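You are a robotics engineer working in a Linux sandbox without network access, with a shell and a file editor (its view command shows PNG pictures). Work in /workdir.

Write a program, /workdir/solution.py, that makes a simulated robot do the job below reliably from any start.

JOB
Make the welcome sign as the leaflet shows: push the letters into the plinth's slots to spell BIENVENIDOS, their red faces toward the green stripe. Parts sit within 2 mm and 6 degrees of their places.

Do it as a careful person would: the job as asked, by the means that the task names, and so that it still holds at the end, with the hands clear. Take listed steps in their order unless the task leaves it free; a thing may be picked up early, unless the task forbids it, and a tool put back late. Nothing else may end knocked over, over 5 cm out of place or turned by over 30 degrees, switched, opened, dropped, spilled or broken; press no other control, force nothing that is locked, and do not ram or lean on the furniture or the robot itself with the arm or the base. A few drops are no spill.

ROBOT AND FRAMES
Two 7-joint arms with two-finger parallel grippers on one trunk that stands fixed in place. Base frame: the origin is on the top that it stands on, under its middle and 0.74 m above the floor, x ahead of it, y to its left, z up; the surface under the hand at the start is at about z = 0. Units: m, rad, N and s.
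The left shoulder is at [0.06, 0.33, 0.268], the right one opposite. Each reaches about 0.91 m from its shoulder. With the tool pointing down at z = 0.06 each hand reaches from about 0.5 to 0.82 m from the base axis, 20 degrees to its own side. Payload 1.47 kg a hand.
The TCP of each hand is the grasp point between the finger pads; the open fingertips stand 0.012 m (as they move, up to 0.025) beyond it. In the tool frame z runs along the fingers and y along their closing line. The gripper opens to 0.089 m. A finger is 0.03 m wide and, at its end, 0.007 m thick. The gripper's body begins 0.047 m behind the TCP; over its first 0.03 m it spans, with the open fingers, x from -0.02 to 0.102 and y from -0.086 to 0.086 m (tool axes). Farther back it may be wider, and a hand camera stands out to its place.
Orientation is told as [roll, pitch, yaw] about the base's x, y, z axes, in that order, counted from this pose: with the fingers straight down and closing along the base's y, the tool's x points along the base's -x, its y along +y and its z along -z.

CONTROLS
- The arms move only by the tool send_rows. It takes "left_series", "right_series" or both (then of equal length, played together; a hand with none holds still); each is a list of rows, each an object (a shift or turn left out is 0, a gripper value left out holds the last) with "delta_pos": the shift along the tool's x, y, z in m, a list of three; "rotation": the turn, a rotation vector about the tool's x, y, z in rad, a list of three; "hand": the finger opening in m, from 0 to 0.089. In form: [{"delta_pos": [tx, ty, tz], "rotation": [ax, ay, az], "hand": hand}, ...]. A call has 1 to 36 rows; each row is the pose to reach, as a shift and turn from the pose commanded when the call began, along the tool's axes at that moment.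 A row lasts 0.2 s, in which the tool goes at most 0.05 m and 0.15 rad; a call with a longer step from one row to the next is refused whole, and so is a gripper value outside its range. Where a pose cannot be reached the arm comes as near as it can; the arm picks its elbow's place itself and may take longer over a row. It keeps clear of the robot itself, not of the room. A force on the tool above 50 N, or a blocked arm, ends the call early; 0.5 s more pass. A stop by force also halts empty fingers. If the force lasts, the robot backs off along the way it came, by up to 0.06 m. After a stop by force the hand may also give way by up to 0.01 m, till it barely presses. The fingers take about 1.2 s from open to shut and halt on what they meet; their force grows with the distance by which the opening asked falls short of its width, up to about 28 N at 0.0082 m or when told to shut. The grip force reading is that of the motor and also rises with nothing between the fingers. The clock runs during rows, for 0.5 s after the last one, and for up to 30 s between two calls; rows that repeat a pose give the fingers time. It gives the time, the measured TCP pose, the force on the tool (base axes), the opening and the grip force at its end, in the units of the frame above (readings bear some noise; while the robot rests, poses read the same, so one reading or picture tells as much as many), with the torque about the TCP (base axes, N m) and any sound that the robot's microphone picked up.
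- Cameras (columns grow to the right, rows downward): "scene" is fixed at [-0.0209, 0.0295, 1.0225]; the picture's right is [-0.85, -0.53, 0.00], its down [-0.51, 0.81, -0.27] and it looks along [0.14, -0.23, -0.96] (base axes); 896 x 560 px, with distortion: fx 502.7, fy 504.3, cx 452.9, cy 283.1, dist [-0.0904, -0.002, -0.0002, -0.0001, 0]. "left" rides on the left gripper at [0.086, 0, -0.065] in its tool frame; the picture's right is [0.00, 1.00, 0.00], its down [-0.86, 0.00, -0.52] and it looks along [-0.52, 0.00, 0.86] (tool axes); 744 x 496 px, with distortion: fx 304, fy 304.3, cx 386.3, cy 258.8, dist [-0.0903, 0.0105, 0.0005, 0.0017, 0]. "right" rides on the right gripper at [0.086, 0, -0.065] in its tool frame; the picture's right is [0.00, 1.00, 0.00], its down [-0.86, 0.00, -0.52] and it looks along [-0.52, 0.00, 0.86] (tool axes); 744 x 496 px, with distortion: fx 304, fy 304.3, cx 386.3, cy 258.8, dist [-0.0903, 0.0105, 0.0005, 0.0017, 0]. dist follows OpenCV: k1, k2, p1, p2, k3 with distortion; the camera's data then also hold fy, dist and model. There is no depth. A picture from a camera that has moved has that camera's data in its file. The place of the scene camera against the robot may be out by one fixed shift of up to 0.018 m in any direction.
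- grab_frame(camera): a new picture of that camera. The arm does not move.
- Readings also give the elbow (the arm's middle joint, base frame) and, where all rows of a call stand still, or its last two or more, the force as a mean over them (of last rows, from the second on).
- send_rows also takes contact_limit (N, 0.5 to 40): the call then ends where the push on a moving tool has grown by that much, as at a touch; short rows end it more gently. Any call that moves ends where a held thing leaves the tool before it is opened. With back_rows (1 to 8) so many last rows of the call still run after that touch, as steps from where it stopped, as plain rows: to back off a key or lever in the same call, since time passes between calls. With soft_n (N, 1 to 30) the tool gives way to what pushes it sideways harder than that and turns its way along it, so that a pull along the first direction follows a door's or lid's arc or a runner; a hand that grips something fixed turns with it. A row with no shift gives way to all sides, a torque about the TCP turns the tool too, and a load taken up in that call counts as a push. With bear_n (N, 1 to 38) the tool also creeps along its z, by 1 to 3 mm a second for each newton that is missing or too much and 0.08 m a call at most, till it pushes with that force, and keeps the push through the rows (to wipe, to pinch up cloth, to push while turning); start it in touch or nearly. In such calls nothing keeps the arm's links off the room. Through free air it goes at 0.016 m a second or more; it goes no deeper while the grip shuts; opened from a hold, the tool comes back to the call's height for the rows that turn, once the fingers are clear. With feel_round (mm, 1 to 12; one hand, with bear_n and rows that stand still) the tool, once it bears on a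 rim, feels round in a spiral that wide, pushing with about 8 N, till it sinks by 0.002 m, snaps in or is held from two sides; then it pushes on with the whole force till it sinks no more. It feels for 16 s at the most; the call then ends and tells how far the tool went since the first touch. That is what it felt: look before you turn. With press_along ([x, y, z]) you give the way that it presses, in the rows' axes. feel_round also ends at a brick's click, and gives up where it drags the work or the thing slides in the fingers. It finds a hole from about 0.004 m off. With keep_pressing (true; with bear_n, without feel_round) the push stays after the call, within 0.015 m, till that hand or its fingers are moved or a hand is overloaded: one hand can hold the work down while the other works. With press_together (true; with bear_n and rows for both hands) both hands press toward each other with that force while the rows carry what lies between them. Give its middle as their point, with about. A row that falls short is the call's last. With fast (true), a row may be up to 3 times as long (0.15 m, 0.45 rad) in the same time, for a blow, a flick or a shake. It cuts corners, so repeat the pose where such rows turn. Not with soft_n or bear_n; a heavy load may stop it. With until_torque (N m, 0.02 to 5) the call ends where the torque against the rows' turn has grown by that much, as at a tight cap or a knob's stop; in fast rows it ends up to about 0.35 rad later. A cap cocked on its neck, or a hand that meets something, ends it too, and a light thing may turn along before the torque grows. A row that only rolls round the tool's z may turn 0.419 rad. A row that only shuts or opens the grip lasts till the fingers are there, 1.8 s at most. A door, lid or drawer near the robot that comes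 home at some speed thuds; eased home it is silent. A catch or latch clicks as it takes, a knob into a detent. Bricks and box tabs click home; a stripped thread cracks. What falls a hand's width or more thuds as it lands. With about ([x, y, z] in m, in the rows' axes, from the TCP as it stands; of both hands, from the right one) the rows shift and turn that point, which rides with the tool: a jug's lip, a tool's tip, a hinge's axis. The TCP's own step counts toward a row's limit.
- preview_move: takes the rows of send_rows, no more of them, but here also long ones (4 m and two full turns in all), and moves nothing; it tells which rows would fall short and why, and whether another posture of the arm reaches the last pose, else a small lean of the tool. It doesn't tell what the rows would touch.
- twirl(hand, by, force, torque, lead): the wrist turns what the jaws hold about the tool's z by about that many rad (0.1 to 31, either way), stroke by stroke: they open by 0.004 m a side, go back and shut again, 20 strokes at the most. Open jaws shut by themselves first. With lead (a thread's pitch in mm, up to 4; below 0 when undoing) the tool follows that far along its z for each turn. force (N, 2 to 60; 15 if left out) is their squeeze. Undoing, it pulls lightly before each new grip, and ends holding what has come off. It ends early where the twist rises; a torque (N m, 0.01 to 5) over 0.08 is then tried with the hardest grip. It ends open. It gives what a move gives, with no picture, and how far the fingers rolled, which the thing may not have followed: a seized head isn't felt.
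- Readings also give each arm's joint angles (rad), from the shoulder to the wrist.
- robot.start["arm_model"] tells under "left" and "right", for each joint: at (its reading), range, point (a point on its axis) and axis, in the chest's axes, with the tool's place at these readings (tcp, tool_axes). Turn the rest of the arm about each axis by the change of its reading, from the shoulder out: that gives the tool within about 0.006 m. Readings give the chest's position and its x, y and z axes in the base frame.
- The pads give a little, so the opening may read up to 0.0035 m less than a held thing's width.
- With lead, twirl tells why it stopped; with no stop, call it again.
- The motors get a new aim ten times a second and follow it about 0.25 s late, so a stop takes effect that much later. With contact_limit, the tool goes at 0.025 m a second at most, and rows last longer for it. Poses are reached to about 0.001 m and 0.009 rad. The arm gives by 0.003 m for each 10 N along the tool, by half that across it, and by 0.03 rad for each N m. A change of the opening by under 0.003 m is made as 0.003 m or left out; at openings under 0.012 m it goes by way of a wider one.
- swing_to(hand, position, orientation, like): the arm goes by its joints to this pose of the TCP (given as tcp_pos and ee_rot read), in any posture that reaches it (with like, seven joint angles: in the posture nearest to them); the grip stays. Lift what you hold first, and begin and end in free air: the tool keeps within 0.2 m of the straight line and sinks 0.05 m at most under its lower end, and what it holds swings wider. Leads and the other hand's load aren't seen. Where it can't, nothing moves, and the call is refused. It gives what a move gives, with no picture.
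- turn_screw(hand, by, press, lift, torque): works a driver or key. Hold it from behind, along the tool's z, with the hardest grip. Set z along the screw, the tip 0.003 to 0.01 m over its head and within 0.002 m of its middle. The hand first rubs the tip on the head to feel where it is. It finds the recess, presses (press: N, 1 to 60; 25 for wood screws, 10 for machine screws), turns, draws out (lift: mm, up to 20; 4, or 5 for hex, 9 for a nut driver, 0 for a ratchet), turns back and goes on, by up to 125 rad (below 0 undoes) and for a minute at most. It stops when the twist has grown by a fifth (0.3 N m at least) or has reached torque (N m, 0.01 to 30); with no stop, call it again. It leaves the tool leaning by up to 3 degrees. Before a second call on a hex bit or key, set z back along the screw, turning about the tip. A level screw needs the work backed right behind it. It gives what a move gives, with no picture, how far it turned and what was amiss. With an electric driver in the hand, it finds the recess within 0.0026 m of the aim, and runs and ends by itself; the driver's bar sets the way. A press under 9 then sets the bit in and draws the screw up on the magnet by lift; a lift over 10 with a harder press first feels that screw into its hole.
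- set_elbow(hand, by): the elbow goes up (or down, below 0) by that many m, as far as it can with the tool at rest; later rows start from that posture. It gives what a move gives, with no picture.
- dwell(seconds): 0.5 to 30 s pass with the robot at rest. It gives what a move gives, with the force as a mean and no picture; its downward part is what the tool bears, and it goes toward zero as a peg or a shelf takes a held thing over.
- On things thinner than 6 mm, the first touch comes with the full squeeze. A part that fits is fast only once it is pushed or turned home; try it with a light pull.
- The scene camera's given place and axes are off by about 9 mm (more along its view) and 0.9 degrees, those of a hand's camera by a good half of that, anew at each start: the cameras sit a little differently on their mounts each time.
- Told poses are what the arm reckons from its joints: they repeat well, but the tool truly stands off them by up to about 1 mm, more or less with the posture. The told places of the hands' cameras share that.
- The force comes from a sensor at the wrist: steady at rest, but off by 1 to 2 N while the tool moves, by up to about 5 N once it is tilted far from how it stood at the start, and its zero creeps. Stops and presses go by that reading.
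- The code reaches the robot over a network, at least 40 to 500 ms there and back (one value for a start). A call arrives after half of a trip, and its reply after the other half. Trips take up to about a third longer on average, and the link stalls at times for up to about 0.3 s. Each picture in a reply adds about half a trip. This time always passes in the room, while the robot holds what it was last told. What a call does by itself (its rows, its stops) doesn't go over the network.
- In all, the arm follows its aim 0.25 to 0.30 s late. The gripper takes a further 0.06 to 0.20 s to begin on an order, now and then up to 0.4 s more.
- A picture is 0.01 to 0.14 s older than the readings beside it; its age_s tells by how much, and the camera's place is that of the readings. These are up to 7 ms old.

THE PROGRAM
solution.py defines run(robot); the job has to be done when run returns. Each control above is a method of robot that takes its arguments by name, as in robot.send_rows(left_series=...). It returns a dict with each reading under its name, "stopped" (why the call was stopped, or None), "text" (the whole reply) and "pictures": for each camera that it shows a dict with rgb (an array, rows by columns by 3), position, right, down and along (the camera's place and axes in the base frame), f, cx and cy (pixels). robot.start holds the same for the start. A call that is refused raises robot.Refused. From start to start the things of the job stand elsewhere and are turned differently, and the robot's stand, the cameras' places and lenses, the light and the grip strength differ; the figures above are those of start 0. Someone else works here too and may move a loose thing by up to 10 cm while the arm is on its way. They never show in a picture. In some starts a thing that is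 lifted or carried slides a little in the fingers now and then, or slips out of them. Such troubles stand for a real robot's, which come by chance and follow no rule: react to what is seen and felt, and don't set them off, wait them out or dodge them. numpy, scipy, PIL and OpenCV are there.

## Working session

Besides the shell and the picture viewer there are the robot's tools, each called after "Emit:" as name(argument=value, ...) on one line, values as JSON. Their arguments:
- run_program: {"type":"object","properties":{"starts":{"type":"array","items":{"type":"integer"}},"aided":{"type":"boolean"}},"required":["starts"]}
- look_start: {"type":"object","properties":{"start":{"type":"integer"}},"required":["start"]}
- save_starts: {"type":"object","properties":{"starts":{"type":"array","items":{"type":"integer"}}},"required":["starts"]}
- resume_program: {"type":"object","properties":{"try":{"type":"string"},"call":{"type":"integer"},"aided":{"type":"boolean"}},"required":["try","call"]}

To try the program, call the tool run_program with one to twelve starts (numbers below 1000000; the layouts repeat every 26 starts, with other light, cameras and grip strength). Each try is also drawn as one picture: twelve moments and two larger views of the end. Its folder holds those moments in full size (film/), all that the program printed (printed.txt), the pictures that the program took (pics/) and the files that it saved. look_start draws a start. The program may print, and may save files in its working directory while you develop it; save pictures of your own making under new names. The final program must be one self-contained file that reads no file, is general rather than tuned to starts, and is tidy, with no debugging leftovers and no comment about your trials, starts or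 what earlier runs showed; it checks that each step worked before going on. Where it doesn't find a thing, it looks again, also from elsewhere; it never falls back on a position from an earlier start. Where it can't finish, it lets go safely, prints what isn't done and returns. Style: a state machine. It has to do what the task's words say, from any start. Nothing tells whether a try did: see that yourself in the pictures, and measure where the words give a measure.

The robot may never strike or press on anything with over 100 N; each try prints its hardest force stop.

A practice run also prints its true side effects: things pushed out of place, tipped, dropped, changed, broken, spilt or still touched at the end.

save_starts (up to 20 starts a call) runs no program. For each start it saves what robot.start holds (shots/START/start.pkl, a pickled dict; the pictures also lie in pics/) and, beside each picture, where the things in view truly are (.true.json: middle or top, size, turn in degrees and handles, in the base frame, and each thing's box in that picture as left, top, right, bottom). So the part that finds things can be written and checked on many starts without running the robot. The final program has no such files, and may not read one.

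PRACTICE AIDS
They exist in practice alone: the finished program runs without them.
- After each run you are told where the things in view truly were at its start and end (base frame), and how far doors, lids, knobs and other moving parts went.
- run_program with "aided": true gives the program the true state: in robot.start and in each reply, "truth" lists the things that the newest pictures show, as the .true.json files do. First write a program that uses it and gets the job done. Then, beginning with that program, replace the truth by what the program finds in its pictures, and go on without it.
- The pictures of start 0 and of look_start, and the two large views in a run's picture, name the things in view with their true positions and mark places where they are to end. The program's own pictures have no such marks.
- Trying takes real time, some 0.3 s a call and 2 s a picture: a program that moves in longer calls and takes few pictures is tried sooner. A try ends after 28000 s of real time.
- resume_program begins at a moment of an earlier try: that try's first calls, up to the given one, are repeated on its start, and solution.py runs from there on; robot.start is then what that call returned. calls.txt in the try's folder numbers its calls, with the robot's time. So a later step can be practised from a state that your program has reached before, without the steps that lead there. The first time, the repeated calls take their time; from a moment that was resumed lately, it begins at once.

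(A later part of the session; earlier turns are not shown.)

```bash
cd /workdir/dev; cat src/f1_letters.py src/f2_racks.py src/f3_hold.py
```

```text
# ---------------------------------------------------------------------------------------------
# The letters.  A letter's frame lies under the middle of its foot bar, x in reading direction,
# y away from the red face, z up.
# ---------------------------------------------------------------------------------------------

THICKNESS, LETTER_HEIGHT = 0.009, 0.061
TAB_WIDTH, TAB_LENGTH = 0.014, 0.012
FOOT_GAP = 0.0005               # between a seated letter's foot bar and the top it stands in
RED = (1, -1, 0)

# The red faces in mm, as x, z, x, z, ...: the outline counter-clockwise, then the holes clockwise.
FACES = {
    "B": [(-17.4, 0, 17.4, 0, 17.4, 5, 8.5, 5, 13.5, 8, 16.5, 13, 17.4, 19, 17, 26, 15.5, 30.5, 12, 34, 15, 37.5,
           16.3, 43, 16.3, 51, 14.5, 56, 10.5, 59.7, 4, 61, -17.4, 61),
          (-3.6, 28.5, 0, 28.5, 3, 26.5, 3.6, 22, 3, 18, 0, 16, -3.6, 16),
          (-3.6, 49.8, 0, 49.8, 2.6, 47.5, 2.6, 41, 0, 39, -3.6, 39)],
    "D": [(-17.2, 0, 17.2, 0, 17.2, 5, 8.5, 5, 13.5, 9, 16.3, 15, 17.2, 22, 17.2, 44, 16, 52, 13, 57, 8.5, 60,
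           3, 61, -17.2, 61),
          (-3.3, 50.3, 0, 50.3, 2.5, 48.5, 3.3, 45, 3.3, 21, 2.5, 17.5, 0, 15.7, -3.3, 15.7)],
    "E": [(-15.9, 0, 15.9, 0, 15.9, 15.5, -2, 15.5, -2, 28, 8.5, 28, 8.5, 39, -2, 39, -2, 50.3, 15, 50.3, 15, 61,
           -15.9, 61)],
    "I": [(-11, 0, 11, 0, 11, 5, 6.9, 5, 6.9, 61, -6.9, 61, -6.9, 5, -11, 5)],
    "N": [(-18.6, 0, 18.6, 0, 18.6, 61, 4.7, 61, 4.7, 30, -3.7, 61, -18.6, 61), (-5, 35, 3.5, 5, -5, 5)],
    "O": [(-17.2, 0, 17.2, 0, 17.2, 5, 8.5, 5, 13.5, 9, 16.3, 15, 17.2, 22, 17.2, 43, 16.2, 51, 13, 57, 7.5, 60.3,
           0, 61.3, -7.5, 60.3, -13, 57, -16.2, 51, -17.2, 43, -17.2, 22, -16.3, 15, -13.5, 9, -8.5, 5, -17.2, 5),
          (-3.5, 47, -1.8, 50.3, 1.8, 50.3, 3.5, 47, 3.5, 18, 1.8, 15, -1.8, 15, -3.5, 18)],
    "S": [(-16.6, 0, 16.6, 0, 16.6, 5, 8.5, 5, 13, 8.5, 15.7, 13, 16.6, 19, 15.5, 26, 11.5, 32, 5, 37.5, -1, 42,
           -3, 46, -2.5, 49.5, 0, 50.8, 2.3, 49, 3, 43.5, 15.8, 43.5, 15.3, 51, 12.5, 57, 7, 60.3, 0, 61.3,
           -7, 60.3, -12.5, 57, -15.8, 51.5, -16.6, 46, -15, 39.5, -11, 34, -4, 28.7, 1.5, 24, 3.2, 19.5, 2.5, 16.5,
           0, 15, -2.7, 16.5, -3.5, 22.8, -16.3, 22.8, -16, 15, -13.5, 9, -8.5, 5, -16.6, 5)],
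    "V": [(-19.4, 0, 19.4, 0, 19.4, 5, 7.8, 5, 19.4, 61, 5.3, 61, 0.3, 26, -4.9, 61, -19.4, 61, -7.8, 5, -19.4, 5)]}
TAB = np.array([(-7, 0), (-7, -10.5), (-5.5, -12), (5.5, -12), (7, -10.5), (7, 0)]) / 1000
FACE_GRID = np.array([(x, z) for x in np.arange(-0.022, 0.0221, 0.002) for z in np.arange(-0.003, 0.0651, 0.002)])
FRONT, BACK = -1, 1


def on_side(flat, side):
    """Points given by their x and z, on the front (red) or back (tan) side of a letter."""
    return np.insert(np.asarray(flat, float), 1, side * THICKNESS / 2, axis=-1)


class Glyph:
    """The shape of one kind of letter."""

    def __init__(self, name):
        self.name = name
        self.loops = [np.reshape(loop, (-1, 2)) / 1000 for loop in FACES[name]]
        self.half_width = self.loops[0][:, 0].max()
        self.rim = np.vstack((self.loops[0], TAB))
        self.cover = np.clip(0.5 + self.depth_inside(FACE_GRID) / 0.002, 0, 1)

    def depth_inside(self, flat):
        """How far each point lies inside of the red face's outline."""
        depths = np.array([[cv2.pointPolygonTest(loop.astype(np.float32) * 1000, tuple(point * 1000), True)
                            for point in flat] for loop in self.loops]) / 1000
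        depths[1:] *= -1
        return depths.min(axis=0)

    def edges(self, side):
        flat = join_edges([line_edges(loop, RED if side == FRONT else WARMTH, 0.002, 0.0007) for loop in self.loops])
        upright = np.array([[1, 0, 0], [0, 0, 1], [0, -1, 0]])
        return Edges(on_side(flat.points[:, :2], side), flat.along @ upright, flat.across @ upright, flat.weights)


GLYPHS = {name: Glyph(name) for name in FACES}


def face_likeness(picture, places, glyphs, side=FRONT):
    """How like each glyph (columns) the picture is at each place of a letter (rows), from -1 to 1."""
    points = on_side(FACE_GRID, side) @ places[:, :3, :3].transpose(0, 2, 1) + places[:, None, :3, 3]
    rgb = picture.colours_at(points)
    paint = (rgb @ RED) * is_red(rgb) if side == FRONT else (rgb @ WARMTH) * is_tan(rgb)
    paint = np.clip(paint / np.maximum(0.7 * np.percentile(paint, 80, axis=1, keepdims=True), 0.06), 0, 1)
    covers = np.array([glyph.cover for glyph in glyphs])
    return unit(paint - paint.mean(axis=1, keepdims=True)) @ unit(covers - covers.mean(axis=1, keepdims=True)).T


def facing(picture, places, side=FRONT):
    """The cosine of the angle at which the camera sees that side of a letter at each place."""
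    middles = places[..., :3, 3] + places[..., :3, 2] * LETTER_HEIGHT / 2
    return side * dot(unit(picture.frame[:3, 3] - middles), places[..., :3, 1])


# ---------------------------------------------------------------------------------------------
# The racks.  A rack's frame lies in the middle of its top, with its slots along x.
# ---------------------------------------------------------------------------------------------

RACK_LENGTH, RACK_WIDTH, RACK_HEIGHT = 0.115, 0.164, 0.018
RACK_SLOTS = [(x, y) for x in (-0.03, 0.03) for y in (-0.06, 0, 0.06)]
HALF_TURN = pose(turn=np.pi * UP)


def is_rack_grey(rgb):
    r, g, b = np.moveaxis(rgb, -1, 0)
    return (b > 0.92 * r) & (b < 1.5 * r) & (g > 0.92 * r) & (g < 1.1 * b) & (b > 0.12) & (b < 0.8)


def guess_racks(picture):
    """The poses, to within a few mm, of the grey plates with red or tan letters that the picture shows."""
    step, half = 0.002, 60
    grid = lattice(np.arange(-0.15, 0.65, step), np.arange(-0.85, 0.6, step), [RACK_HEIGHT])[:, :, 0]
    rgb = cv2.blur(picture.colours_at(grid), (2, 2))
    shade = rgb[..., 2] / np.maximum(cv2.morphologyEx(rgb[..., 2], cv2.MORPH_CLOSE, np.ones((75, 75))), 0.3)
    grey, bench = is_rack_grey(rgb) & (shade < 0.66), shade > 0.72
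    around = lattice(*[np.arange(-half, half + 1) * step] * 2)
    yaws, scores = np.radians(np.arange(0, 180, 3)), []
    for yaw in yaws:
        local = around @ pose(turn=yaw * UP)[:2, :2]
        outside = (abs(local) - (RACK_LENGTH / 2, RACK_WIDTH / 2)).max(axis=-1)
        kernel = ((outside < 0) * 2.0 - (outside < 0.012)).astype(np.float32)
        scores.append(cv2.filter2D(grey.astype(np.float32) - bench, -1, kernel) / (outside < 0).sum())
    best, turns, found = np.max(scores, axis=0), np.argmax(scores, axis=0), []
    while best.max() > 0.45:
        index = np.unravel_index(best.argmax(), best.shape)
        distances = np.linalg.norm(grid - grid[index], axis=-1)
        if is_red(rgb[distances < 0.14]).sum() > 30:
            found.append(pose(grid[index], yaws[turns[index]] * UP))
        best[distances < 0.15] = 0
    return found


def rack_edges(picture, rack):
    """The rim of a rack's top: darker side walls show beyond it toward the camera, the bench elsewhere."""
    edges = line_edges(rectangle(0, 0, RACK_LENGTH, RACK_WIDTH), (0, 0, 1), 0.003, 0.008)
    eye = apply(inverse(rack), picture.frame[:3, 3])
    wall = dot(unit(eye - edges.points), edges.across)
    clear = (wall > 0.2) | (wall < -0.02)
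    return Edges(*(column[clear] for column in edges._replace(weights=edges.weights * np.sign(wall)[:, None])))


def fit_rack(pictures, rack, doubt):
    """A rack's pose as the pictures show it within about doubt of the given one; None unless its rim bears that out."""
    def poses_for(values):
        return [inverse(picture.frame @ nudge(values[3 + 6 * k:])) @ slid(rack, values)
                for k, picture in enumerate(pictures)]

    sightings = [Sighting(picture, rack_edges(picture, rack), is_rack_grey) for picture in pictures]
    spreads = (doubt, doubt, 4 * doubt) + ARM_ERROR * len(pictures)
    values, agreeing = fit(sightings, poses_for, spreads, (3 + round(doubt * 900), 6, 3, 2))
    NOTE("fit_rack", *map(len, agreeing), values[:3])
    return slid(rack, values) if sum(map(len, agreeing)) > 40 * len(pictures) - 10 else None


def seat(top, x, y=0.0):
    """The pose of a letter that is home in the slot at this point of a plinth's or rack's top."""
    return top @ pose((x, y, FOOT_GAP))


Reading = namedtuple("Reading", "place likeness")


def read_slot(pictures, place):
    """The pose of the letter that the pictures show in a slot, and how like each glyph it is."""
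    leeway = np.array([pose((x, y, 0)) for x in (-0.0012, 0, 0.0012) for y in (-0.0008, 0, 0.0008)])
    box = [(x, 0, z) for x in (-0.02, 0.02) for z in (0, LETTER_HEIGHT)]
    readings = []
    for turned in (place, place @ HALF_TURN):
        total, weights = np.zeros(len(GLYPHS)), 1e-9
        for picture in pictures:
            cosine = facing(picture, turned)
            if cosine > 0.15 and picture.shows(picture.project(apply(turned, box))).all():
                likeness = face_likeness(picture, turned @ leeway, GLYPHS.values()).max(axis=0)
                weight = (cosine * max(likeness.max(), 0) ** 3 / apart(picture.frame, place)[0]) ** 2
                total, weights = total + weight * likeness, weights + weight
        readings.append(Reading(turned, total / weights))
    return max(readings, key=lambda reading: reading.likeness.max())


Letter = namedtuple("Letter", "glyph place")


def spell(readings, wanted):
    """The letters that the readings give for the wanted ones, each reading used once."""
    kinds = [list(GLYPHS).index(name) for name in wanted]
    likeness = np.reshape([reading.likeness for reading in readings], (-1, len(GLYPHS)))
    fitting = likeness[:, kinds] * (likeness[:, kinds] > likeness.max(axis=1, keepdims=True) - 0.015)
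    return [Letter(GLYPHS[wanted[column]], readings[row].place)
            for row, column in zip(*linear_sum_assignment(-fitting)) if fitting[row, column] > 0.7]


# ---------------------------------------------------------------------------------------------
# A letter in the fingers.  Its hold is its pose in the tool's frame.  It is gripped from above by its
# faces, with the hand's camera ahead of it in reading direction.
# ---------------------------------------------------------------------------------------------

GRIP_HEIGHT = 0.051             # of the TCP over the letter's foot
SLIDE_SPREADS = np.array([0.002, 0.005, 0.1])


def usual_hold(glyph):
    """A narrow letter is gripped off its middle, so that the fingers miss the letter before it."""
    ahead = max(FINGER_WIDTH / 2 + 0.0005 - glyph.half_width, 0)
    return inverse(pose((ahead, 0, GRIP_HEIGHT), (np.pi, 0, 0)))


def slipped(hold, slide):
    """The hold after a slide between the pads: along the tool's x, along its z and about its y."""
    return pose((slide[0], 0, slide[1]), (0, slide[2], 0)) @ hold


def slide_between(before, after):
    step = after @ inverse(before)
    return np.array([step[0, 3], step[2, 3], turn_of(step)[1]])


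def rim_bearings(eye, hold, glyph):
    """The angles under which the hand's camera, at eye in the tool's frame, sees a held letter's corners."""
    x, _, z = (apply(hold, on_side(glyph.rim, 0)) - eye).T
    return np.arctan2(z, -x), np.hypot(x, z)


def outline_spread(picture, hold, glyph):
    """How far, in rad, a held letter's dark outline reaches beyond what is expected, at its top and at its foot.

    A dark background can only make that more; where no end of the outline shows, it is infinite.
    """
    eye = picture.mount[:3, 3]
    corners, distances = rim_bearings(eye, hold, glyph)
    beyond = np.arange(-0.15, 0.1, 0.0008)
    spread = np.full(2, np.inf)
    for end, (sense, corner) in enumerate(((-1, corners.argmin()), (1, corners.argmax()))):
        scan = corners[corner] + sense * beyond
        arc = eye[::2] + distances[corner] * np.column_stack((-np.cos(scan), np.sin(scan)))
        light = np.mean([picture.colours_at(apply(picture.tool, on_side(arc, side)))[:, :2]
                         for side in (-0.3, 0, 0.3)], axis=(0, 2))
        lit = np.flatnonzero(np.minimum(light[:-12], light[12:]) > 0.24)
        if len(lit) and 12 <= lit[0] < len(light) - 16:
            edge = slice(lit[0] - 12, lit[0] + 16)
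            rising = np.maximum.accumulate(light[edge])
            spread[end] = np.interp((rising[0] + rising[-1]) / 2, rising, beyond[edge])
    return spread


def estimate_hold(hold, glyph, eye, spread, touch=None):
    """The hold that explains the outline's spread and, if given, the tool's pose as the tab touched the plinth."""
    def outline(slide):
        corners = rim_bearings(eye, slipped(hold, slide), glyph)[0]
        return np.array([-corners.min(), corners.max()])

    def errors(slide):
        seen = (outline(slide) - outline(np.zeros(3)) - spread)[np.isfinite(spread)] / 0.003
        if touch is None:
            return np.concatenate((seen, slide / SLIDE_SPREADS))
        lowest = apply(touch @ slipped(hold, slide), on_side(glyph.rim, 0))[:, 2].min()
        return np.concatenate((seen, slide / SLIDE_SPREADS, [(lowest - PLINTH_HEIGHT) / 0.0004]))

    return slipped(hold, least_squares(errors, np.zeros(3), x_scale=SLIDE_SPREADS).x)
```

```bash
cd /workdir/dev; cat src/g_arm.py
```

```text
# ---------------------------------------------------------------------------------------------
# Moving the arms
# ---------------------------------------------------------------------------------------------

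ROW_SHIFT, ROW_TURN, MOST_ROWS = 0.03, 0.12, 36
PARKED = np.array([-2.3, -0.1, 0, 2.0, 0, 1.25, 0.8])       # swung back, out of the other arm's way
CAMERA_ON_TOOL = np.array([0.086, 0, -0.065])
CLEAR_SIGHT = np.radians(15)    # the hand's camera sees past the fingers at this angle to them


class Setback(Exception):
    """A step did not work."""


def view(target, heading, slant=CLEAR_SIGHT, distance=0.25):
    """The tool's pose from which its camera sees the target, looking along heading at slant from straight down."""
    tool = tool_pose((0, 0, 0), (0, CLEAR_SIGHT - slant, heading))
    sight = np.array([np.sin(slant) * np.cos(heading), np.sin(slant) * np.sin(heading), -np.cos(slant)])
    return shifted(tool, target - distance * sight - apply(tool, CAMERA_ON_TOOL))


class Cell:
    """The robot with its newest readings, its two arms and the space they share."""

    def __init__(self, robot):
        self.robot = robot
        self.readings = dict(robot.start)
        self.space = Space()
        self.arms = {hand: Arm(self, hand) for hand in HANDS}

    def call(self, control, **arguments):
        try:
            reply = getattr(self.robot, control)(**arguments)
        except self.robot.Refused as refusal:
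            raise Setback(f"{control} was refused: {refusal}") from None
        self.readings.update(reply)
        return reply


class Arm:
    def __init__(self, cell, hand):
        self.cell = cell
        self.hand = hand
        self.mount = None           # the camera's pose in the tool's frame
        self.aim = self.tool

    def reading(self, name):
        return np.array(self.cell.readings[f"{self.hand}_{name}"], float)

    @property
    def tool(self):
        return tool_pose(self.reading("tcp_pos"), self.reading("ee_rot"))

    @property
    def joints(self):
        return self.reading("joint angles")

    @property
    def gap(self):
        return float(self.reading("finger_gap"))

    @property
    def other(self):
        return self.cell.arms[other_hand(self.hand)]

    def look(self):
        """A picture, taken when the arm has come to rest."""
        self.cell.call("dwell", seconds=0.5)
        data = self.cell.call("grab_frame", camera=self.hand)["pictures"][self.hand]
        if self.mount is None:
            self.mount = inverse(self.tool) @ told_camera(data)
        return Picture(data, self.tool, self.mount)

    def send(self, rows, **options):
        return self.cell.call("send_rows", **{f"{self.hand}_series": rows}, **options)

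    def reach(self, target, step=ROW_SHIFT, **options):
        """Moves the tool straight toward a pose.  Returns whether it got there."""
        move = inverse(self.aim) @ target
        shift, turn = move[:3, 3], turn_of(move)
        count = int(np.clip(np.ceil(max(np.linalg.norm(shift) / step, np.linalg.norm(turn) / ROW_TURN)), 1, MOST_ROWS))
        reply = self.send([{"delta_pos": (shift * k / count).tolist(), "rotation": (turn * k / count).tolist()}
                           for k in range(1, count + 1)], **options)
        distance, angle = apart(self.tool, target)
        arrived = not reply["stopped"] and distance < 0.004 and angle < 0.04
        self.aim = target if arrived else self.tool
        return arrived

    def go(self, target, step=ROW_SHIFT, **options):
        """Moves the tool straight to a pose."""
        if not self.reach(target, step, **options):
            raise Setback(f"the {self.hand} hand was stopped short")

    def rise(self, height):
        """Lifts the tool to about this height.  After a push the controller's aim is not known exactly."""
        self.reach(raised(self.aim, max(height - self.aim[2, 3], 0)))
        self.aim = self.tool
        if self.aim[2, 3] < height - 0.02:
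            raise Setback(f"the {self.hand} hand does not come up")

    def bear(self, force, **options):
        self.send([{}] * 6, bear_n=force, **options)
        self.aim = self.tool

    def grip(self, opening):
        self.send([{"hand": opening}])

    def swing(self, joints, splits=2):
        """Swings to a posture; in halves, and at last by rows, where the controller finds no way."""
        target = tool_at(self.hand, joints)
        angles = Rotation.from_matrix(target[:3, :3] @ TOOL_DOWN).as_euler("xyz")
        try:
            reply = self.cell.call("swing_to", hand=self.hand, position=target[:3, 3].tolist(),
                                   orientation=angles.tolist(), like=joints.tolist())
        except Setback:
            if splits:
                self.swing((self.joints + joints) / 2, splits - 1)
                self.swing(joints, splits - 1)
            else:
                self.go(target)
            return
        if reply["stopped"] or apart(self.tool, target)[0] > 0.005:
            self.aim = self.tool
            raise Setback(f"the {self.hand} arm was stopped on its way")
        self.aim = target

    def travel(self, joints):
        """Swings to a posture by a clear way."""
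        if abs(joints - self.joints).max() < 0.01:
            return
        route = self.cell.space.route(self.hand, self.joints, joints, self.other.joints)
        if route is None:
            raise Setback(f"the {self.hand} arm has no clear way")
        for via in route:
            self.swing(via)

    def park(self):
        if abs(self.joints - PARKED).max() > 0.3:
            self.travel(PARKED)

    def best_of(self, candidates, clearances):
        """The best of some postures: far from everything and near to the present one.  None if none is clear."""
        merit = np.minimum(clearances, AMPLE) - detour(candidates, self.joints)
        return candidates[np.argmax(merit - (clearances <= 0))] if (clearances > 0).any() else None

    def posture_for(self, tool, other):
        candidates = postures(self.hand, tool)
        candidates = candidates[abs(candidates[:, 2]) < 1.7]
        return self.best_of(candidates, self.cell.space.clearance(self.hand, candidates, other) - 0.004)

    def look_from(self, views):
        """A picture from the first of these poses that the arm can take; None if it can take none."""
        for tool in views:
            joints = self.posture_for(tool, self.other.joints)
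            if joints is not None:
                self.travel(joints)
                return self.look()
        return None
```

```bash
cd /workdir/dev; cat src/h_job.py
```

```text
# ---------------------------------------------------------------------------------------------
# The job
# ---------------------------------------------------------------------------------------------

OPENING = 0.03
HOVER_HEIGHT = 0.19             # of the TCP: a held letter passes over the standing ones
ASIDE = 0.022                   # the plinth's top is plain this far from the slots
HOME_WITHIN = 0.0012
MOST_SETBACKS = 25

# Where the hands look for the plinth and the racks: the hand and the middle of its view along the bench.
LOOKOUTS = (("left", 0.15), ("right", -0.5), ("right", -0.2), ("left", -0.1), ("left", 0.3), ("right", -0.65))


class State(Enum):
    WITHDRAW = auto()
    FIND_PLINTH = auto()
    CALIBRATE = auto()
    TAKE_STOCK = auto()
    CHOOSE = auto()
    PICK = auto()
    CARRY = auto()
    ALIGN = auto()
    INSERT = auto()
    RELEASE = auto()
    RECOVER = auto()
    SEARCH = auto()
    CHECK_SIGN = auto()
    GIVE_UP = auto()
    FINISH = auto()
    DONE = auto()


def hovering(tool):
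    return raised(tool, HOVER_HEIGHT - tool[2, 3])


def lookout_views(y):
    return [view((x, y, 0), 0, np.radians(25), distance) for x in (0.17, 0.22, 0.27) for distance in (0.33, 0.29)]


class SignMaker:
    """The state machine.  Each state is a method of the same name that returns the next state."""

    def __init__(self, robot):
        self.cell = Cell(robot)
        self.space = self.cell.space
        self.arm = self.cell.arms["left"]       # the arm at work
        self.plinth = None
        self.calibrated = set()
        self.racks = []
        self.stock = []                         # the letters that stand in the racks
        self.filled = 0                         # how many letters are home
        self.letter = None                      # the letter that is being fetched or held
        self.hold = None                        # its pose in the tool's frame while it is held
        self.posture = None                     # the posture in which it is to be picked
        self.setbacks = 0

    def run(self):
        state = State.WITHDRAW
        while state is not State.DONE:
            try:
                NOTE("==", state.name)
                state = getattr(self, state.name.lower())()
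            except Setback as setback:
                print(f"{state.name}: {setback}")
                self.setbacks += 1
                if state in (State.GIVE_UP, State.FINISH):
                    state = State.DONE
                else:
                    state = State.RECOVER if self.setbacks <= MOST_SETBACKS else State.GIVE_UP

    # ----- Helpers -----

    def engage(self, hand):
        """Gives the bench to one arm."""
        self.arm = self.cell.arms[hand]
        self.arm.other.park()
        return self.arm

    def slot(self):
        """The pose of the next letter when it is home."""
        return seat(self.plinth, SLOT_X[self.filled])

    def beside_slot(self, height):
        """The pose of the next letter this high over its slot, and off it on the side away from the robot."""
        return self.slot() @ pose((0, ASIDE * np.sign(self.plinth[0, 1]), height))

    def putting_postures(self, hand, hold):
        aside, home = self.beside_slot(TAB_LENGTH) @ inverse(hold), self.slot() @ inverse(hold)
        return self.space.working_postures(hand, (hovering(aside), aside, home, hovering(home)), PARKED)

    def holds_letter(self):
        return abs(self.arm.gap - THICKNESS) < 0.003

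    def note_plinth(self, plinth):
        self.plinth = plinth
        corners = apply(plinth, [(*corner, 0) for corner in rectangle(0, 0, PLINTH_LENGTH, PLINTH_WIDTH)])
        self.space.easel_foot = max(self.space.easel_foot, corners[:, 0].max())

    # ----- Survey -----

    def withdraw(self):
        """Half shuts the hands, and brings one that is over the leaflet up and back toward its shoulder."""
        for arm in self.cell.arms.values():
            arm.grip(OPENING)
            too_far = arm.tool[0, 3] - 0.3
            if too_far > 0:
                arm.go(raised(arm.aim, max(0.36 - arm.aim[2, 3], 0)))
                homeward = (link_frames(arm.hand, arm.joints)[0, 0, :3, 3] - arm.aim[:3, 3]) * (1, 1, 0)
                arm.go(shifted(arm.aim, homeward * too_far / -homeward[0] - 0.03 * UP))
        return State.FIND_PLINTH

    def find_plinth(self):
        """Looks along the bench for the plinth; with a letter in a hand, by that hand's camera alone."""
        for hand, y in LOOKOUTS:
            arm = self.engage(hand) if self.hold is None else self.arm
            picture = arm.look_from(lookout_views(y))
            found = picture and guess_plinth([picture], self.filled)
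            if found is not None:
                self.note_plinth(found)
                return State.CALIBRATE if self.hold is None else State.CARRY
        raise Setback("the plinth is not to be seen")

    def calibrate(self):
        """Finds how each hand's camera truly sits, by looking at the plinth from several sides."""
        for hand in ("right", "left"):
            if hand in self.calibrated:
                continue
            arm, pictures = self.engage(hand), []
            nearer = np.sign(self.plinth[1, 0]) * (0.09 if hand == "left" else 0.02)
            spots = apply(self.plinth, [(nearer + x, 0, 0) for x in np.linspace(-0.06, 0.06, 4)])
            for heading in np.radians((0, 90, 180, -90)):
                spots = spots[::-1]
                picture = len(pictures) < 3 and arm.look_from(view(spot, heading) for spot in spots)
                if picture:
                    pictures.append(picture)
            result = len(pictures) > 1 and calibrate(pictures, arm.gap, self.filled)
            if not result:
                raise Setback(f"the {hand} camera's pictures of the plinth do not agree")
            arm.mount, self.plinth = result
            NOTE("mount", arm.mount[:3, 3], turn_of(arm.mount), self.plinth[:2, 3])
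            self.calibrated.add(hand)
        return State.TAKE_STOCK

    def take_stock(self):
        """Finds the racks and reads their letters: from the robot's side, and if some are missing from the far side."""
        wanted = WORD[self.filled:]
        for far_side in (False, True):
            self.racks, readings = [], []
            for hand, y in LOOKOUTS:
                picture = self.engage(hand).look_from(lookout_views(y))
                for rack in guess_racks(picture) if picture else ():
                    if all(apart(rack, known)[0] > 0.1 for known in self.racks):
                        readings += self.read_rack(rack, picture, far_side)
                self.stock = spell(readings, wanted)
                if len(self.stock) == len(wanted):
                    return State.CHOOSE
        raise Setback("letters are missing")

    def read_rack(self, rack, first_picture, far_side):
        if rack[0, 1] < 0:
            rack = rack @ HALF_TURN
        heading = np.arctan2(rack[1, 1], rack[0, 1])
        middle = rack[:3, 3] + LETTER_HEIGHT / 2 * UP
        pictures = [first_picture]
        for turn, slant, back in ((0, 35, 0), (0, 45, 0.03)) + ((np.pi, 35, 0),) * far_side:
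            pictures.append(self.arm.look_from(
                view(middle - back * rack[:3, 1], heading + turn + aside, np.radians(slant - less), distance)
                for less in (0, 7, 14) for aside in (0, -0.3, 0.3) for distance in (0.23, 0.26)))
        pictures = [picture for picture in pictures if picture]
        rack = fit_rack(pictures, rack, 0.01) if len(pictures) > 1 else None
        if rack is None:
            return []
        self.racks.append(rack)
        readings = [read_slot(pictures, seat(rack, x, y)) for x, y in RACK_SLOTS]
        NOTE("rack", rack[:2, 3], *["%s %.2f %.2f" % (list(GLYPHS)[r.likeness.argmax()], r.likeness.max(), np.diff(np.sort(r.likeness))[-1]) for r in readings])
        return readings

    # ----- One letter -----

    def choose(self):
        """Settles on the next letter, the arm and the posture that suit both its rack and its slot."""
        if self.filled == len(WORD):
            return State.CHECK_SIGN
        options = []
        for letter in self.stock:
            if letter.glyph.name != WORD[self.filled]:
                continue
            hold = usual_hold(letter.glyph)
            grasp = letter.place @ inverse(hold)
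            for arm in self.cell.arms.values():
                picks, pick_room = self.space.working_postures(arm.hand, (hovering(grasp), grasp), PARKED)
                puts, put_room = self.putting_postures(arm.hand, hold)
                if len(picks) and len(puts):
                    onward = (np.minimum(put_room, AMPLE) - detour(picks[:, None], puts)).max(axis=1)
                    merit = np.minimum(pick_room, AMPLE) + onward - detour(picks, arm.joints) / 2
                    options.append((merit.max(), letter, arm.hand, picks[merit.argmax()]))
        if not options:
            raise Setback(f"no arm can bring a {WORD[self.filled]} to its slot")
        _, self.letter, hand, self.posture = max(options, key=lambda option: option[0])
        NOTE("choose", self.letter.glyph.name, hand, [(o[2], round(float(o[0]), 3)) for o in options])
        self.engage(hand)
        return State.PICK

    def pick(self):
        arm, (glyph, place) = self.arm, self.letter
        arm.travel(self.posture)
        rack = min(self.racks, key=lambda known: apart(known, place)[0])
        seen = fit_rack([arm.look()], rack, 0.0015)
        if seen is not None:
            place = seen @ inverse(rack) @ place
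        hold = usual_hold(glyph)
        grasp = place @ inverse(hold)
        arm.go(raised(grasp, 0.04))
        arm.go(grasp, 0.01, contact_limit=8)
        arm.grip(0.0)
        if not self.holds_letter():
            raise Setback(f"the {glyph.name} is not in the fingers")
        self.stock = [letter for letter in self.stock if letter is not self.letter]
        self.hold = slipped(hold, slide_between(hold, inverse(arm.tool) @ place))
        arm.go(raised(grasp, 0.02), 0.005)
        arm.go(hovering(grasp))
        return State.CARRY

    def carry(self):
        arm = self.arm
        joints = arm.best_of(*self.putting_postures(arm.hand, self.hold))
        if joints is None:
            raise Setback(f"the {arm.hand} arm does not reach the slot")
        arm.travel(joints)
        return State.ALIGN

    def align(self):
        """Looks and feels, beside the slot, where the plinth is and how the letter sits in the fingers."""
        arm, glyph = self.arm, self.letter.glyph

        def beside(hold, height):
            return self.beside_slot(height) @ inverse(hold)

        spreads = []
        for height in (0.09, 0.03):
            arm.go(beside(self.hold, height), contact_limit=8)
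            picture = arm.look()
            seen = fit_plinth(picture, self.plinth, self.filled)
            if seen is None:
                arm.rise(HOVER_HEIGHT)
                return State.FIND_PLINTH
            self.plinth = seen
            spreads.append(outline_spread(picture, self.hold, glyph))
        spread, eye = np.min(spreads, axis=0), arm.mount[:3, 3]
        NOTE("spread", np.round(np.array(spreads) * 125, 1).tolist())
        guess = estimate_hold(self.hold, glyph, eye, spread)
        arm.go(beside(guess, TAB_LENGTH + 0.005), contact_limit=8)
        if arm.reach(beside(guess, TAB_LENGTH - 0.008), 0.001, contact_limit=3):
            raise Setback("the tab did not touch the plinth")
        self.hold = estimate_hold(self.hold, glyph, eye, spread, arm.tool)
        NOTE("hold", slide_between(usual_hold(glyph), guess) * (1000, 1000, 57), slide_between(usual_hold(glyph), self.hold) * (1000, 1000, 57))
        arm.go(beside(self.hold, TAB_LENGTH + 0.008))
        return State.INSERT

    def insert(self):
        """Lowers the tab into the slot, feeling for it if need be, and pushes the letter home."""
        arm = self.arm
        home = self.slot() @ inverse(self.hold)

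        def shortfall():
            return (arm.tool @ self.hold)[2, 3] - self.slot()[2, 3]

        arm.go(raised(home, TAB_LENGTH + 0.008))
        arm.reach(raised(home, -0.002), 0.002, contact_limit=5)
        NOTE("short", round(shortfall() * 1000, 1), apply(inverse(self.slot()) @ arm.tool @ self.hold, (0, 0, -0.012))[:2] * 1000)
        arm.bear(10, soft_n=2)
        if shortfall() > TAB_LENGTH - 0.004:
            arm.bear(10, feel_round=5)
            arm.bear(10, soft_n=2)
        if HOME_WITHIN < shortfall() < TAB_LENGTH - 0.004:
            arm.bear(15, soft_n=2)
        NOTE("seated", round(shortfall() * 1000, 1), apply(inverse(self.slot()) @ arm.tool @ self.hold, (0, 0, -0.006))[:2] * 1000)
        if shortfall() > HOME_WITHIN or not self.holds_letter():
            raise Setback(f"the {self.letter.glyph.name} does not go home")
        return State.RELEASE

    def release(self):
        arm = self.arm
        arm.grip(OPENING)
        self.hold = None
        self.filled += 1
        arm.rise(HOVER_HEIGHT)
        return State.CHOOSE

    # ----- After a setback -----

    def recover(self):
        """Lifts the hand clear and goes on from what it holds."""
        arm = self.arm
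        lost = self.hold is not None and not self.holds_letter()
        if lost:
            self.hold = None
        if self.hold is None:
            arm.grip(OPENING)
        arm.rise(HOVER_HEIGHT)
        if lost:
            return State.SEARCH
        return State.FIND_PLINTH if self.hold is None else State.CARRY

    def search(self):
        x, y = self.arm.tool[:2, 3]
        for heading in (0, 1.57, 3.14, -1.57):
            self.arm.look_from(view((x, y, 0), heading, distance=0.3) for x in (x, 0.25, 0.2, 0.3))
        return State.GIVE_UP

    # ----- The end -----

    def check_sign(self):
        heading = np.arctan2(self.plinth[1, 1], self.plinth[0, 1])
        for x in (-0.12, 0, 0.12):
            self.engage("right").look_from(view(apply(self.plinth, (x, 0, 0.03)), heading + turn, np.radians(slant), 0.23) for slant in (45, 38, 30) for turn in (0, np.pi))
        return State.FINISH

    def give_up(self):
        print("Not done:", WORD[self.filled:])
        return State.FINISH

    def finish(self):
        return State.DONE


def run(robot):
    SignMaker(robot).run()
```

```bash
cd /workdir/dev; cat devlog.py lib.py exp6.py exp7.py; echo ------; cat /tmp/samples.py /tmp/t35.py; echo -----; cat exp4.py; ls /workdir /workdir/runs | head -80
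```

```text
import pickle as _pk, time as _tm, traceback as _tb
np.set_printoptions(precision=4, suppress=True, linewidth=220)
_LOG=[];TRUTH={};_OUT=[]
def NOTE(*a): _OUT.append(' '.join(map(str,a)))
_print=print
def print(*a): NOTE('>>>',*a);_print(*a)
_call=Cell.call
def _logged(self, control, **a):
    try: r=_call(self, control, **a)
    except Setback as e:
        NOTE('   !!',e);_LOG.append(dict(control=control,args=a,refused=str(e)));raise
    if 'truth' in r: TRUTH['now']=r['truth']
    e=dict(control=control,args=a,reply={k:v for k,v in r.items() if k!='pictures'},tools={h:self.arms[h].tool for h in HANDS},joints={h:self.arms[h].joints for h in HANDS},gaps={h:self.arms[h].gap for h in HANDS},mounts={h:self.arms[h].mount for h in HANDS},n=len(_LOG)+1,job=_snap())
    _LOG.append(e)
    if control=='grab_frame':
        T=self.arms[a['camera']].tool if a['camera']!='scene' else np.eye(4)
        near=[t for t in r.get('truth',[]) if 'letter' in t['name'] and np.linalg.norm(np.array(t['centre'])-apply(T,(0,0,0.032)))<0.03]
        NOTE(f"   #{len(_LOG)} pic {a['camera']}", *[(t['name'][11:],'in tool',(apply(inverse(T),t['centre'])*1000).round(1),t['tilt']) for t in near])
    elif control=='dwell': pass
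    elif control=='preview_move':
        NOTE(f"   #{len(_LOG)} preview {r['text'][:200]}")
    else:
        h=a.get('hand') or ('left' if 'left_series' in a else 'right')
        extra=[l[:120] for l in r['text'].split('\n') if not l.startswith(('left_','right_','clock','chest','head','pictures','truth','stopped')) and 'joints allow' not in l]
        mm=lambda v:' '.join('%.1f'%(x*1000) for x in v)
        NOTE(f"   #{len(_LOG)} {r['clock']} {control[:5]} {h[0]} [{mm(r[h+'_tcp_pos'])}] [{' '.join('%.1f'%x for x in np.degrees(r[h+'_ee_rot']))}] F{r[h+'_force']} g{r[h+'_finger_gap']*1000:.1f}", f"q{np.round(r[h+'_joint angles'],1).tolist()}".replace(' ','') if control=='swing_to' else '', ' '.join(f'{k[:4]}={v}' for k,v in a.items() if k in('contact_limit','bear_n','feel_round','soft_n')), (r['stopped'] or '').split(': ',1)[-1].split(';')[0][:70], *extra)
    return r
Cell.call=_logged
_JOB=[]
def _snap():
    if not _JOB: return {}
    j=_JOB[0];return dict(plinth=j.plinth,filled=j.filled,hold=j.hold,letter=j.letter and j.letter.glyph.name,racks=list(j.racks),stock=[(l.glyph.name,l.place) for l in j.stock],easel=j.space.easel_foot)
def run(robot):
    try:
        _JOB.append(SignMaker(robot))
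        if '_run' in globals(): _run(_JOB[0])
        else: _JOB[0].run()
    except Exception: print(_tb.format_exc())
    _pk.dump(_LOG,open('log.pkl','wb'));open('notes.txt','w').write('\n'.join(_OUT)+'\n')
    _print('filled',_JOB[0].filled,'calls',len(_LOG),'clock',_JOB[0].cell.readings['clock'])
def down(x,y,z,yaw,pitch=0,roll=0): return tool_pose((x,y,z),np.radians([roll,pitch,yaw]))
import glob,json,pickle,sys,time,os
from PIL import Image
exec(''.join(open(f).read() for f in sorted(glob.glob('/workdir/dev/src/*.py'))))
def NOTE(*a): print("   note",*a)
np.set_printoptions(precision=4, suppress=True, linewidth=220)
def load(path,tool,mount=None):
    d=json.load(open(path[:-4]+'.json'));d['rgb']=np.array(Image.open(path).convert('RGB'))
    p=Picture(d,tool,inverse(tool)@told_camera(d) if mount is None else mount);p.path=path;p.raw=d['rgb'];return p
def pics(run,cam): return [load(f) for f in sorted(glob.glob(f'/workdir/runs/{run}/pics/*_{cam}.png'))]
def yaw_of(P): return np.degrees(np.arctan2(P[1,0],P[0,0]))
def draw(p,pts,sc=2,col=(255,0,255),img=None):
    if img is None: img=cv2.resize(p.raw[...,::-1],None,fx=sc,fy=sc,interpolation=cv2.INTER_CUBIC)
    for u,v in p.project(pts): cv2.circle(img,(int(((u+.5)*sc-.5)*16),int(((v+.5)*sc-.5)*16)),12,col,-1,cv2.LINE_AA,4)
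    return img
def runlog(run):
    log=pickle.load(open(f'/workdir/runs/{run}/log.pkl','rb'))
    fs=sorted(glob.glob(f'/workdir/runs/{run}/pics/*.png'),key=lambda f:int(os.path.basename(f).split('_')[0]));fs=[f for f in fs if '/000_' not in f]
    g=[e for e in log if e['control']=='grab_frame']
    assert len(g)==len(fs),(len(g),len(fs))
    for e,f in zip(g,fs): e['file']=f;e['cam']=e['args']['camera']
    return log
def pic_of(e,mount=None): return load(e['file'],e['tools'][e['cam']],(e['mounts'].get(e['cam']) if mount is None else mount))
sys.path.append('/workdir/dev');from mont import mont
_rng=np.random.default_rng(int(_tm.time()))
def _drop(job):
    """Lets the held letter fall somewhere on its way, as a slip would."""
    arm=job.arm
    goal=arm.best_of(*job.putting_postures(arm.hand,job.hold))
    route=[arm.joints]+job.space.route(arm.hand,arm.joints,goal,arm.other.joints)
    if _rng.random()<0.15:
        arm.go(raised(arm.aim,-_rng.uniform(0.03,0.08)))
        arm.send([{"hand":0.016}]);arm.rise(HOVER_HEIGHT);return
    L=np.array([np.linalg.norm(tool_at(arm.hand,a)[:3,3]-tool_at(arm.hand,b)[:3,3])+0.02 for a,b in zip(route,route[1:])])
    k=_rng.choice(len(L),p=L/L.sum());s=_rng.uniform(0,0.9)
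    for via in route[1:k+1]: arm.swing(via)
    q=route[k]+s*(route[k+1]-route[k])
    arm.swing(q)
    q2=q+(route[k+1]-q)*min(1,0.09/(L[k]*(1-s)))
    move=inverse(arm.aim)@tool_at(arm.hand,q2);n=max(3,int(np.ceil(np.linalg.norm(turn_of(move))/0.14)))
    arm.send([{"delta_pos":(move[:3,3]*i/n).tolist(),"rotation":(turn_of(move)*i/n).tolist(),**({"hand":0.016} if i==2 else {})} for i in range(1,n+1)])
    arm.aim=arm.tool
_carry=SignMaker.carry
def _c(job):
    if _rng.random()<0.35: return _carry(job)
    _drop(job);job.hold=None;job.arm.grip(OPENING)
    return State.SEARCH
def _s(job):
    x,y=job.arm.tool[:2,3];NOTE('SAMPLE',job.letter.glyph.name)
    for heading in (0,2.1,-2.1):
        job.arm.look_from(view((x+dx,y,0),heading+dh,distance=0.29) for dx in (0,0.04,-0.04,0.08) for dh in (0,0.5,-0.5))
    job.filled+=1
    return State.CHOOSE
def _ts(job):
    if job.stock: job.filled+=1;return State.CHOOSE
    return _take(job)
_take=SignMaker.take_stock
SignMaker.carry=_c;SignMaker.search=_s;SignMaker.take_stock=_ts
MOST_SETBACKS=8
------
exec(open('/workdir/dev/lib.py').read())
def NOTE(*a):pass
def samples(runs):
    out=[]
    for run in runs:
        log=runlog(run);seen={}
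        notes=open(f'/workdir/runs/{run}/notes.txt').read().split('SAMPLE ')[1:]
        for part in notes:
            name=part[0];ns=[int(l.split()[0][1:]) for l in part.split('==')[0].split('\n') if ' pic ' in l]
            es=[e for e in log if e['n'] in ns]
            if not es: continue
            at=[e for e in log if e['n']<ns[0] and e['job']['hold'] is not None and 'tools' in e][-1]
            T={}
            for e in es:
                for t in e['reply']['truth']:
                    if 'letter' in t['name']: T[t['name'],tuple(t['centre'])]=t
            new=[t for k,t in T.items() if k[0][-1]==name.lower() and k not in seen and not(abs(t['centre'][2]-0.063)<1e-3 and t['tilt']==0) and not(abs(t['centre'][2]-0.043)<1e-3 and t['tilt']==0 and any(np.linalg.norm(p[:2,3]-t['centre'][:2])<0.004 for g,p in es[0]['job']['stock']))]
            seen.update(T)
            out.append(dict(run=run,name=name,es=es,truth=new[0] if new else None,all=list(T.values()),at=at['tools'][es[0]['cam']][:3,3]))
    return out
RUNS=('019_start15','019_start5','019_start10','019_start24')
exec(open('/tmp/samples.py').read())
S=samples(RUNS);ims=[]
for i,s in enumerate(S):
    t=s['truth'];print(i,s['run'],s['name'],len(s['es']),s['at'].round(2),t and (t['centre'],t['yaw'],t['tilt']))
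    c=np.array(t['centre']) if t else s['at']*(1,1,0)
    p=pic_of(s['es'][0]);u,v=p.project(c[None])[0]
    im=cv2.getRectSubPix(p.raw[...,::-1].copy(),(200,200),(float(u),float(v)));im=cv2.resize(im,(260,260));cv2.putText(im,f"{i}{s['name']}",(3,20),0,0.7,(255,0,0),2);ims.append(im)
ims+=[ims[0]*0]*(-len(ims)%7)
cv2.imwrite('/workdir/dev/m1.png',np.vstack([np.hstack(ims[i:i+7]) for i in range(0,len(ims),7)]))
-----
GRASP=pose((0,0,0.051))@np.diag([1,-1,-1,1.])
PARK=np.array([-2.3,-0.1,0,2.0,0,1.25,0.8])
def best(A,hover,low):
    q,c=A.cell.space.working_postures(A.hand,hover,low,A.other.joints)
    return A.ranked(q,c)[0]
def frame(o,x,z):
    F=pose(o);F[:3,:3]=np.column_stack((unit(np.array(x,float)),np.cross(unit(np.array(z,float)),unit(np.array(x,float))),unit(np.array(z,float))));return F
def _run(robot):
    c=Cell(robot);L,R=c.arms['left'],c.arms['right']
    L.grip(0.03);R.grip(0.03)
    t=L.tool;L.go(raised(t,max(0,0.36-t[2,3])));L.go(down(0.3,0.05,0.33,0))
    L.travel_to(down(0.2,0.1,0.28,0));p1=L.look()
    P=guess_plinth([p1]);x,y=P[:2,3]
    c.space.easel_foot=max(apply(P,[(a,b,0) for a in(-.2225,.2225) for b in (-.045,.045)])[:,0])
    for A in (L,R):
        ps=[]
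        for v in [(x+0.03,y+0.1,0.22,0),(x,y+0.1,0.2,90),(x-0.02,y+0.1,0.22,180)]:
            A.travel_to(down(*v));ps.append(A.look())
        A.mount,P,ag,v=calibrate(ps,guess_plinth(ps[:1]),0);print('mount',v[4:10],P[:3,3])
        if A is L: L.travel_to(down(0.28,0.25,0.3,0))
    for name,xy,A in [('B',(.175,-.52),R),('I',(.175,-.46),R),('E',(.235,-.52),R),('D',(.115,-.52),R),('N',(.175,.15),L),('V',(.115,.21),L),('O',(.235,.21),L),('S',(.115,.15),L)]:
      try:
        O=A.other;sg=1 if A is R else -1
        O.travel_to(down(0.28,sg*0.2,0.3,0))
        print(name);A.grip(0.03)
        g=pose((*xy,0.019),(0,0,-np.pi/2))@GRASP;h=raised(g,0.12)
        A.travel(best(A,h,g))
        A.go(raised(g,0.03));A.go(g,step=0.01,contact_limit=8);A.grip(0.0)
        A.go(raised(g,0.02),step=0.005);A.go(h);A.look();qh=A.joints
        F=frame((0.26,0,0.22),(-sg,0,0),(0,-sg,1))
        A.travel_to(F@GRASP);A.look()
        E=F@frame((0,0,0.016),(0,0,-1),(0,1,0))
        O.grip(0.06)
        O.travel_to(E@pose((-0.04,0,-0.13)))
        O.go(E@pose((-0.045,0,-0.07)));O.look()
        O.go(E@pose((0,0,-0.05)));O.look()
        if name=='B':
            for dz in (0.02,0.0):
              for d in (0.035,0.025,0.018):
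                if O.go(E@pose((dz,0,-d)),contact_limit=4): O.look();A.look()
        O.go(E@pose((0,0,-0.13)))
        A.travel(qh);A.go(h);A.go(raised(g,0.018));A.go(raised(g,-0.001),step=0.002,contact_limit=4)
        if A.tool[2,3]>g[2,3]+0.008: A.send([{}]*4,bear_n=10,feel_round=5);A.aim=A.tool
        A.look();A.grip(0.03);A.go(h)
      except Blocked as e: print('blocked',e);return
/workdir:
__pycache__
dev
pics
runs
shots
solution.py
start0

/workdir/runs:
002_start1
004_start0
005_start9
006_start20
007_start20
008_start30
008_start44
008_start9
009_start9
010_start9
011_start20
012_start0
013_start0
014_start0
015_start0
016_start0
017_start0
017_start1
017_start2
017_start3
018_start15
018_start18
018_start2
018_start20
018_start4
018_start9
019_start10
019_start15
019_start24
019_start5
```

```bash
cd /workdir/dev; sed -i "s/log=runlog(run);seen={}/log=[e for e in runlog(run) if 'n' in e];seen={}/" /tmp/samples.py; cp /tmp/samples.py dev_samples.py; python3 /tmp/t35.py
```

```text
0 019_start15 B 3 [ 0.22 -0.42  0.2 ] ([0.181, -0.412, 0.043], 178.0, 90)
1 019_start15 I 3 [ 0.24 -0.46  0.22] ([0.215, -0.465, 0.055], -161.0, 0)
2 019_start15 E 3 [ 0.23 -0.33  0.19] ([0.24, -0.392, 0.054], -85.0, 91)
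3 019_start15 N 3 [ 0.12 -0.46  0.19] ([0.115, -0.459, 0.043], -90.0, 0)
4 019_start15 N 3 [0.18 0.15 0.19] None
5 019_start15 I 3 [ 0.23 -0.11  0.21] ([0.12, -0.116, 0.005], -153.0, 90)
6 019_start15 O 3 [0.25 0.13 0.19] ([0.265, 0.368, 0.005], -2.0, 90)
7 019_start15 S 3 [0.19 0.03 0.19] ([0.117, 0.021, 0.005], -52.0, 90)
8 019_start5 B 3 [ 0.3  -0.37  0.22] ([0.341, -0.404, 0.005], -78.0, 90)
9 019_start5 I 3 [0.22 0.11 0.21] ([0.181, 0.091, 0.005], -65.0, 90)
10 019_start5 E 3 [ 0.22 -0.04  0.19] ([0.22, -0.045, 0.075], -79.0, 0)
11 019_start5 N 3 [ 0.23 -0.03  0.2 ] ([0.229, -0.058, 0.057], 84.0, 90)
12 019_start5 E 3 [ 0.24 -0.17  0.19] ([0.229, -0.131, 0.054], 108.0, 91)
13 019_start5 I 3 [ 0.25 -0.33  0.2 ] ([0.238, -0.355, 0.075], -89.0, 0)
14 019_start5 D 3 [ 0.26 -0.27  0.19] ([0.257, -0.276, 0.075], -81.0, 0)
15 019_start5 S 3 [ 0.25 -0.26  0.2 ] ([0.045, -0.178, 0.005], 88.0, 90)
16 019_start10 I 3 [ 0.24 -0.37  0.2 ] ([0.163, -0.361, 0.005], 176.0, 90)
17 019_start10 N 3 [ 0.17 -0.44  0.19] ([0.186, -0.519, 0.023], 43.0, 90)
18 019_start10 V 3 [ 0.15 -0.14  0.21] ([0.193, -0.181, 0.043], -134.0, 90)
19 019_start10 E 3 [ 0.3  -0.25  0.19] ([0.326, -0.306, 0.028], 6.0, 52)
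20 019_start10 I 3 [0.17 0.01 0.22] ([0.116, -0.023, 0.005], 64.0, 90)
21 019_start10 D 3 [ 0.29 -0.32  0.21] ([0.394, -0.367, 0.005], -97.0, 90)
22 019_start10 O 3 [0.29 0.   0.2 ] ([0.29, 0.076, 0.037], 171.0, 0)
23 019_start24 I 3 [0.24 0.03 0.21] ([0.27, 0.094, 0.005], -36.0, 90)
24 019_start24 E 3 [ 0.24 -0.08  0.19] ([0.245, -0.065, 0.075], -94.0, 0)
25 019_start24 N 3 [0.18 0.15 0.19] None
26 019_start24 N 3 [ 0.12 -0.46  0.19] ([0.106, -0.431, 0.047], -104.0, 60)
27 019_start24 I 3 [ 0.23 -0.28  0.19] ([0.302, -0.35, 0.005], -133.0, 90)
28 019_start24 O 3 [0.23 0.16 0.26] ([0.422, 0.095, 0.005], -105.0, 90)
29 019_start24 S 3 [0.35 0.05 0.33] ([0.498, -0.097, 0.008], -89.0, 90)
```

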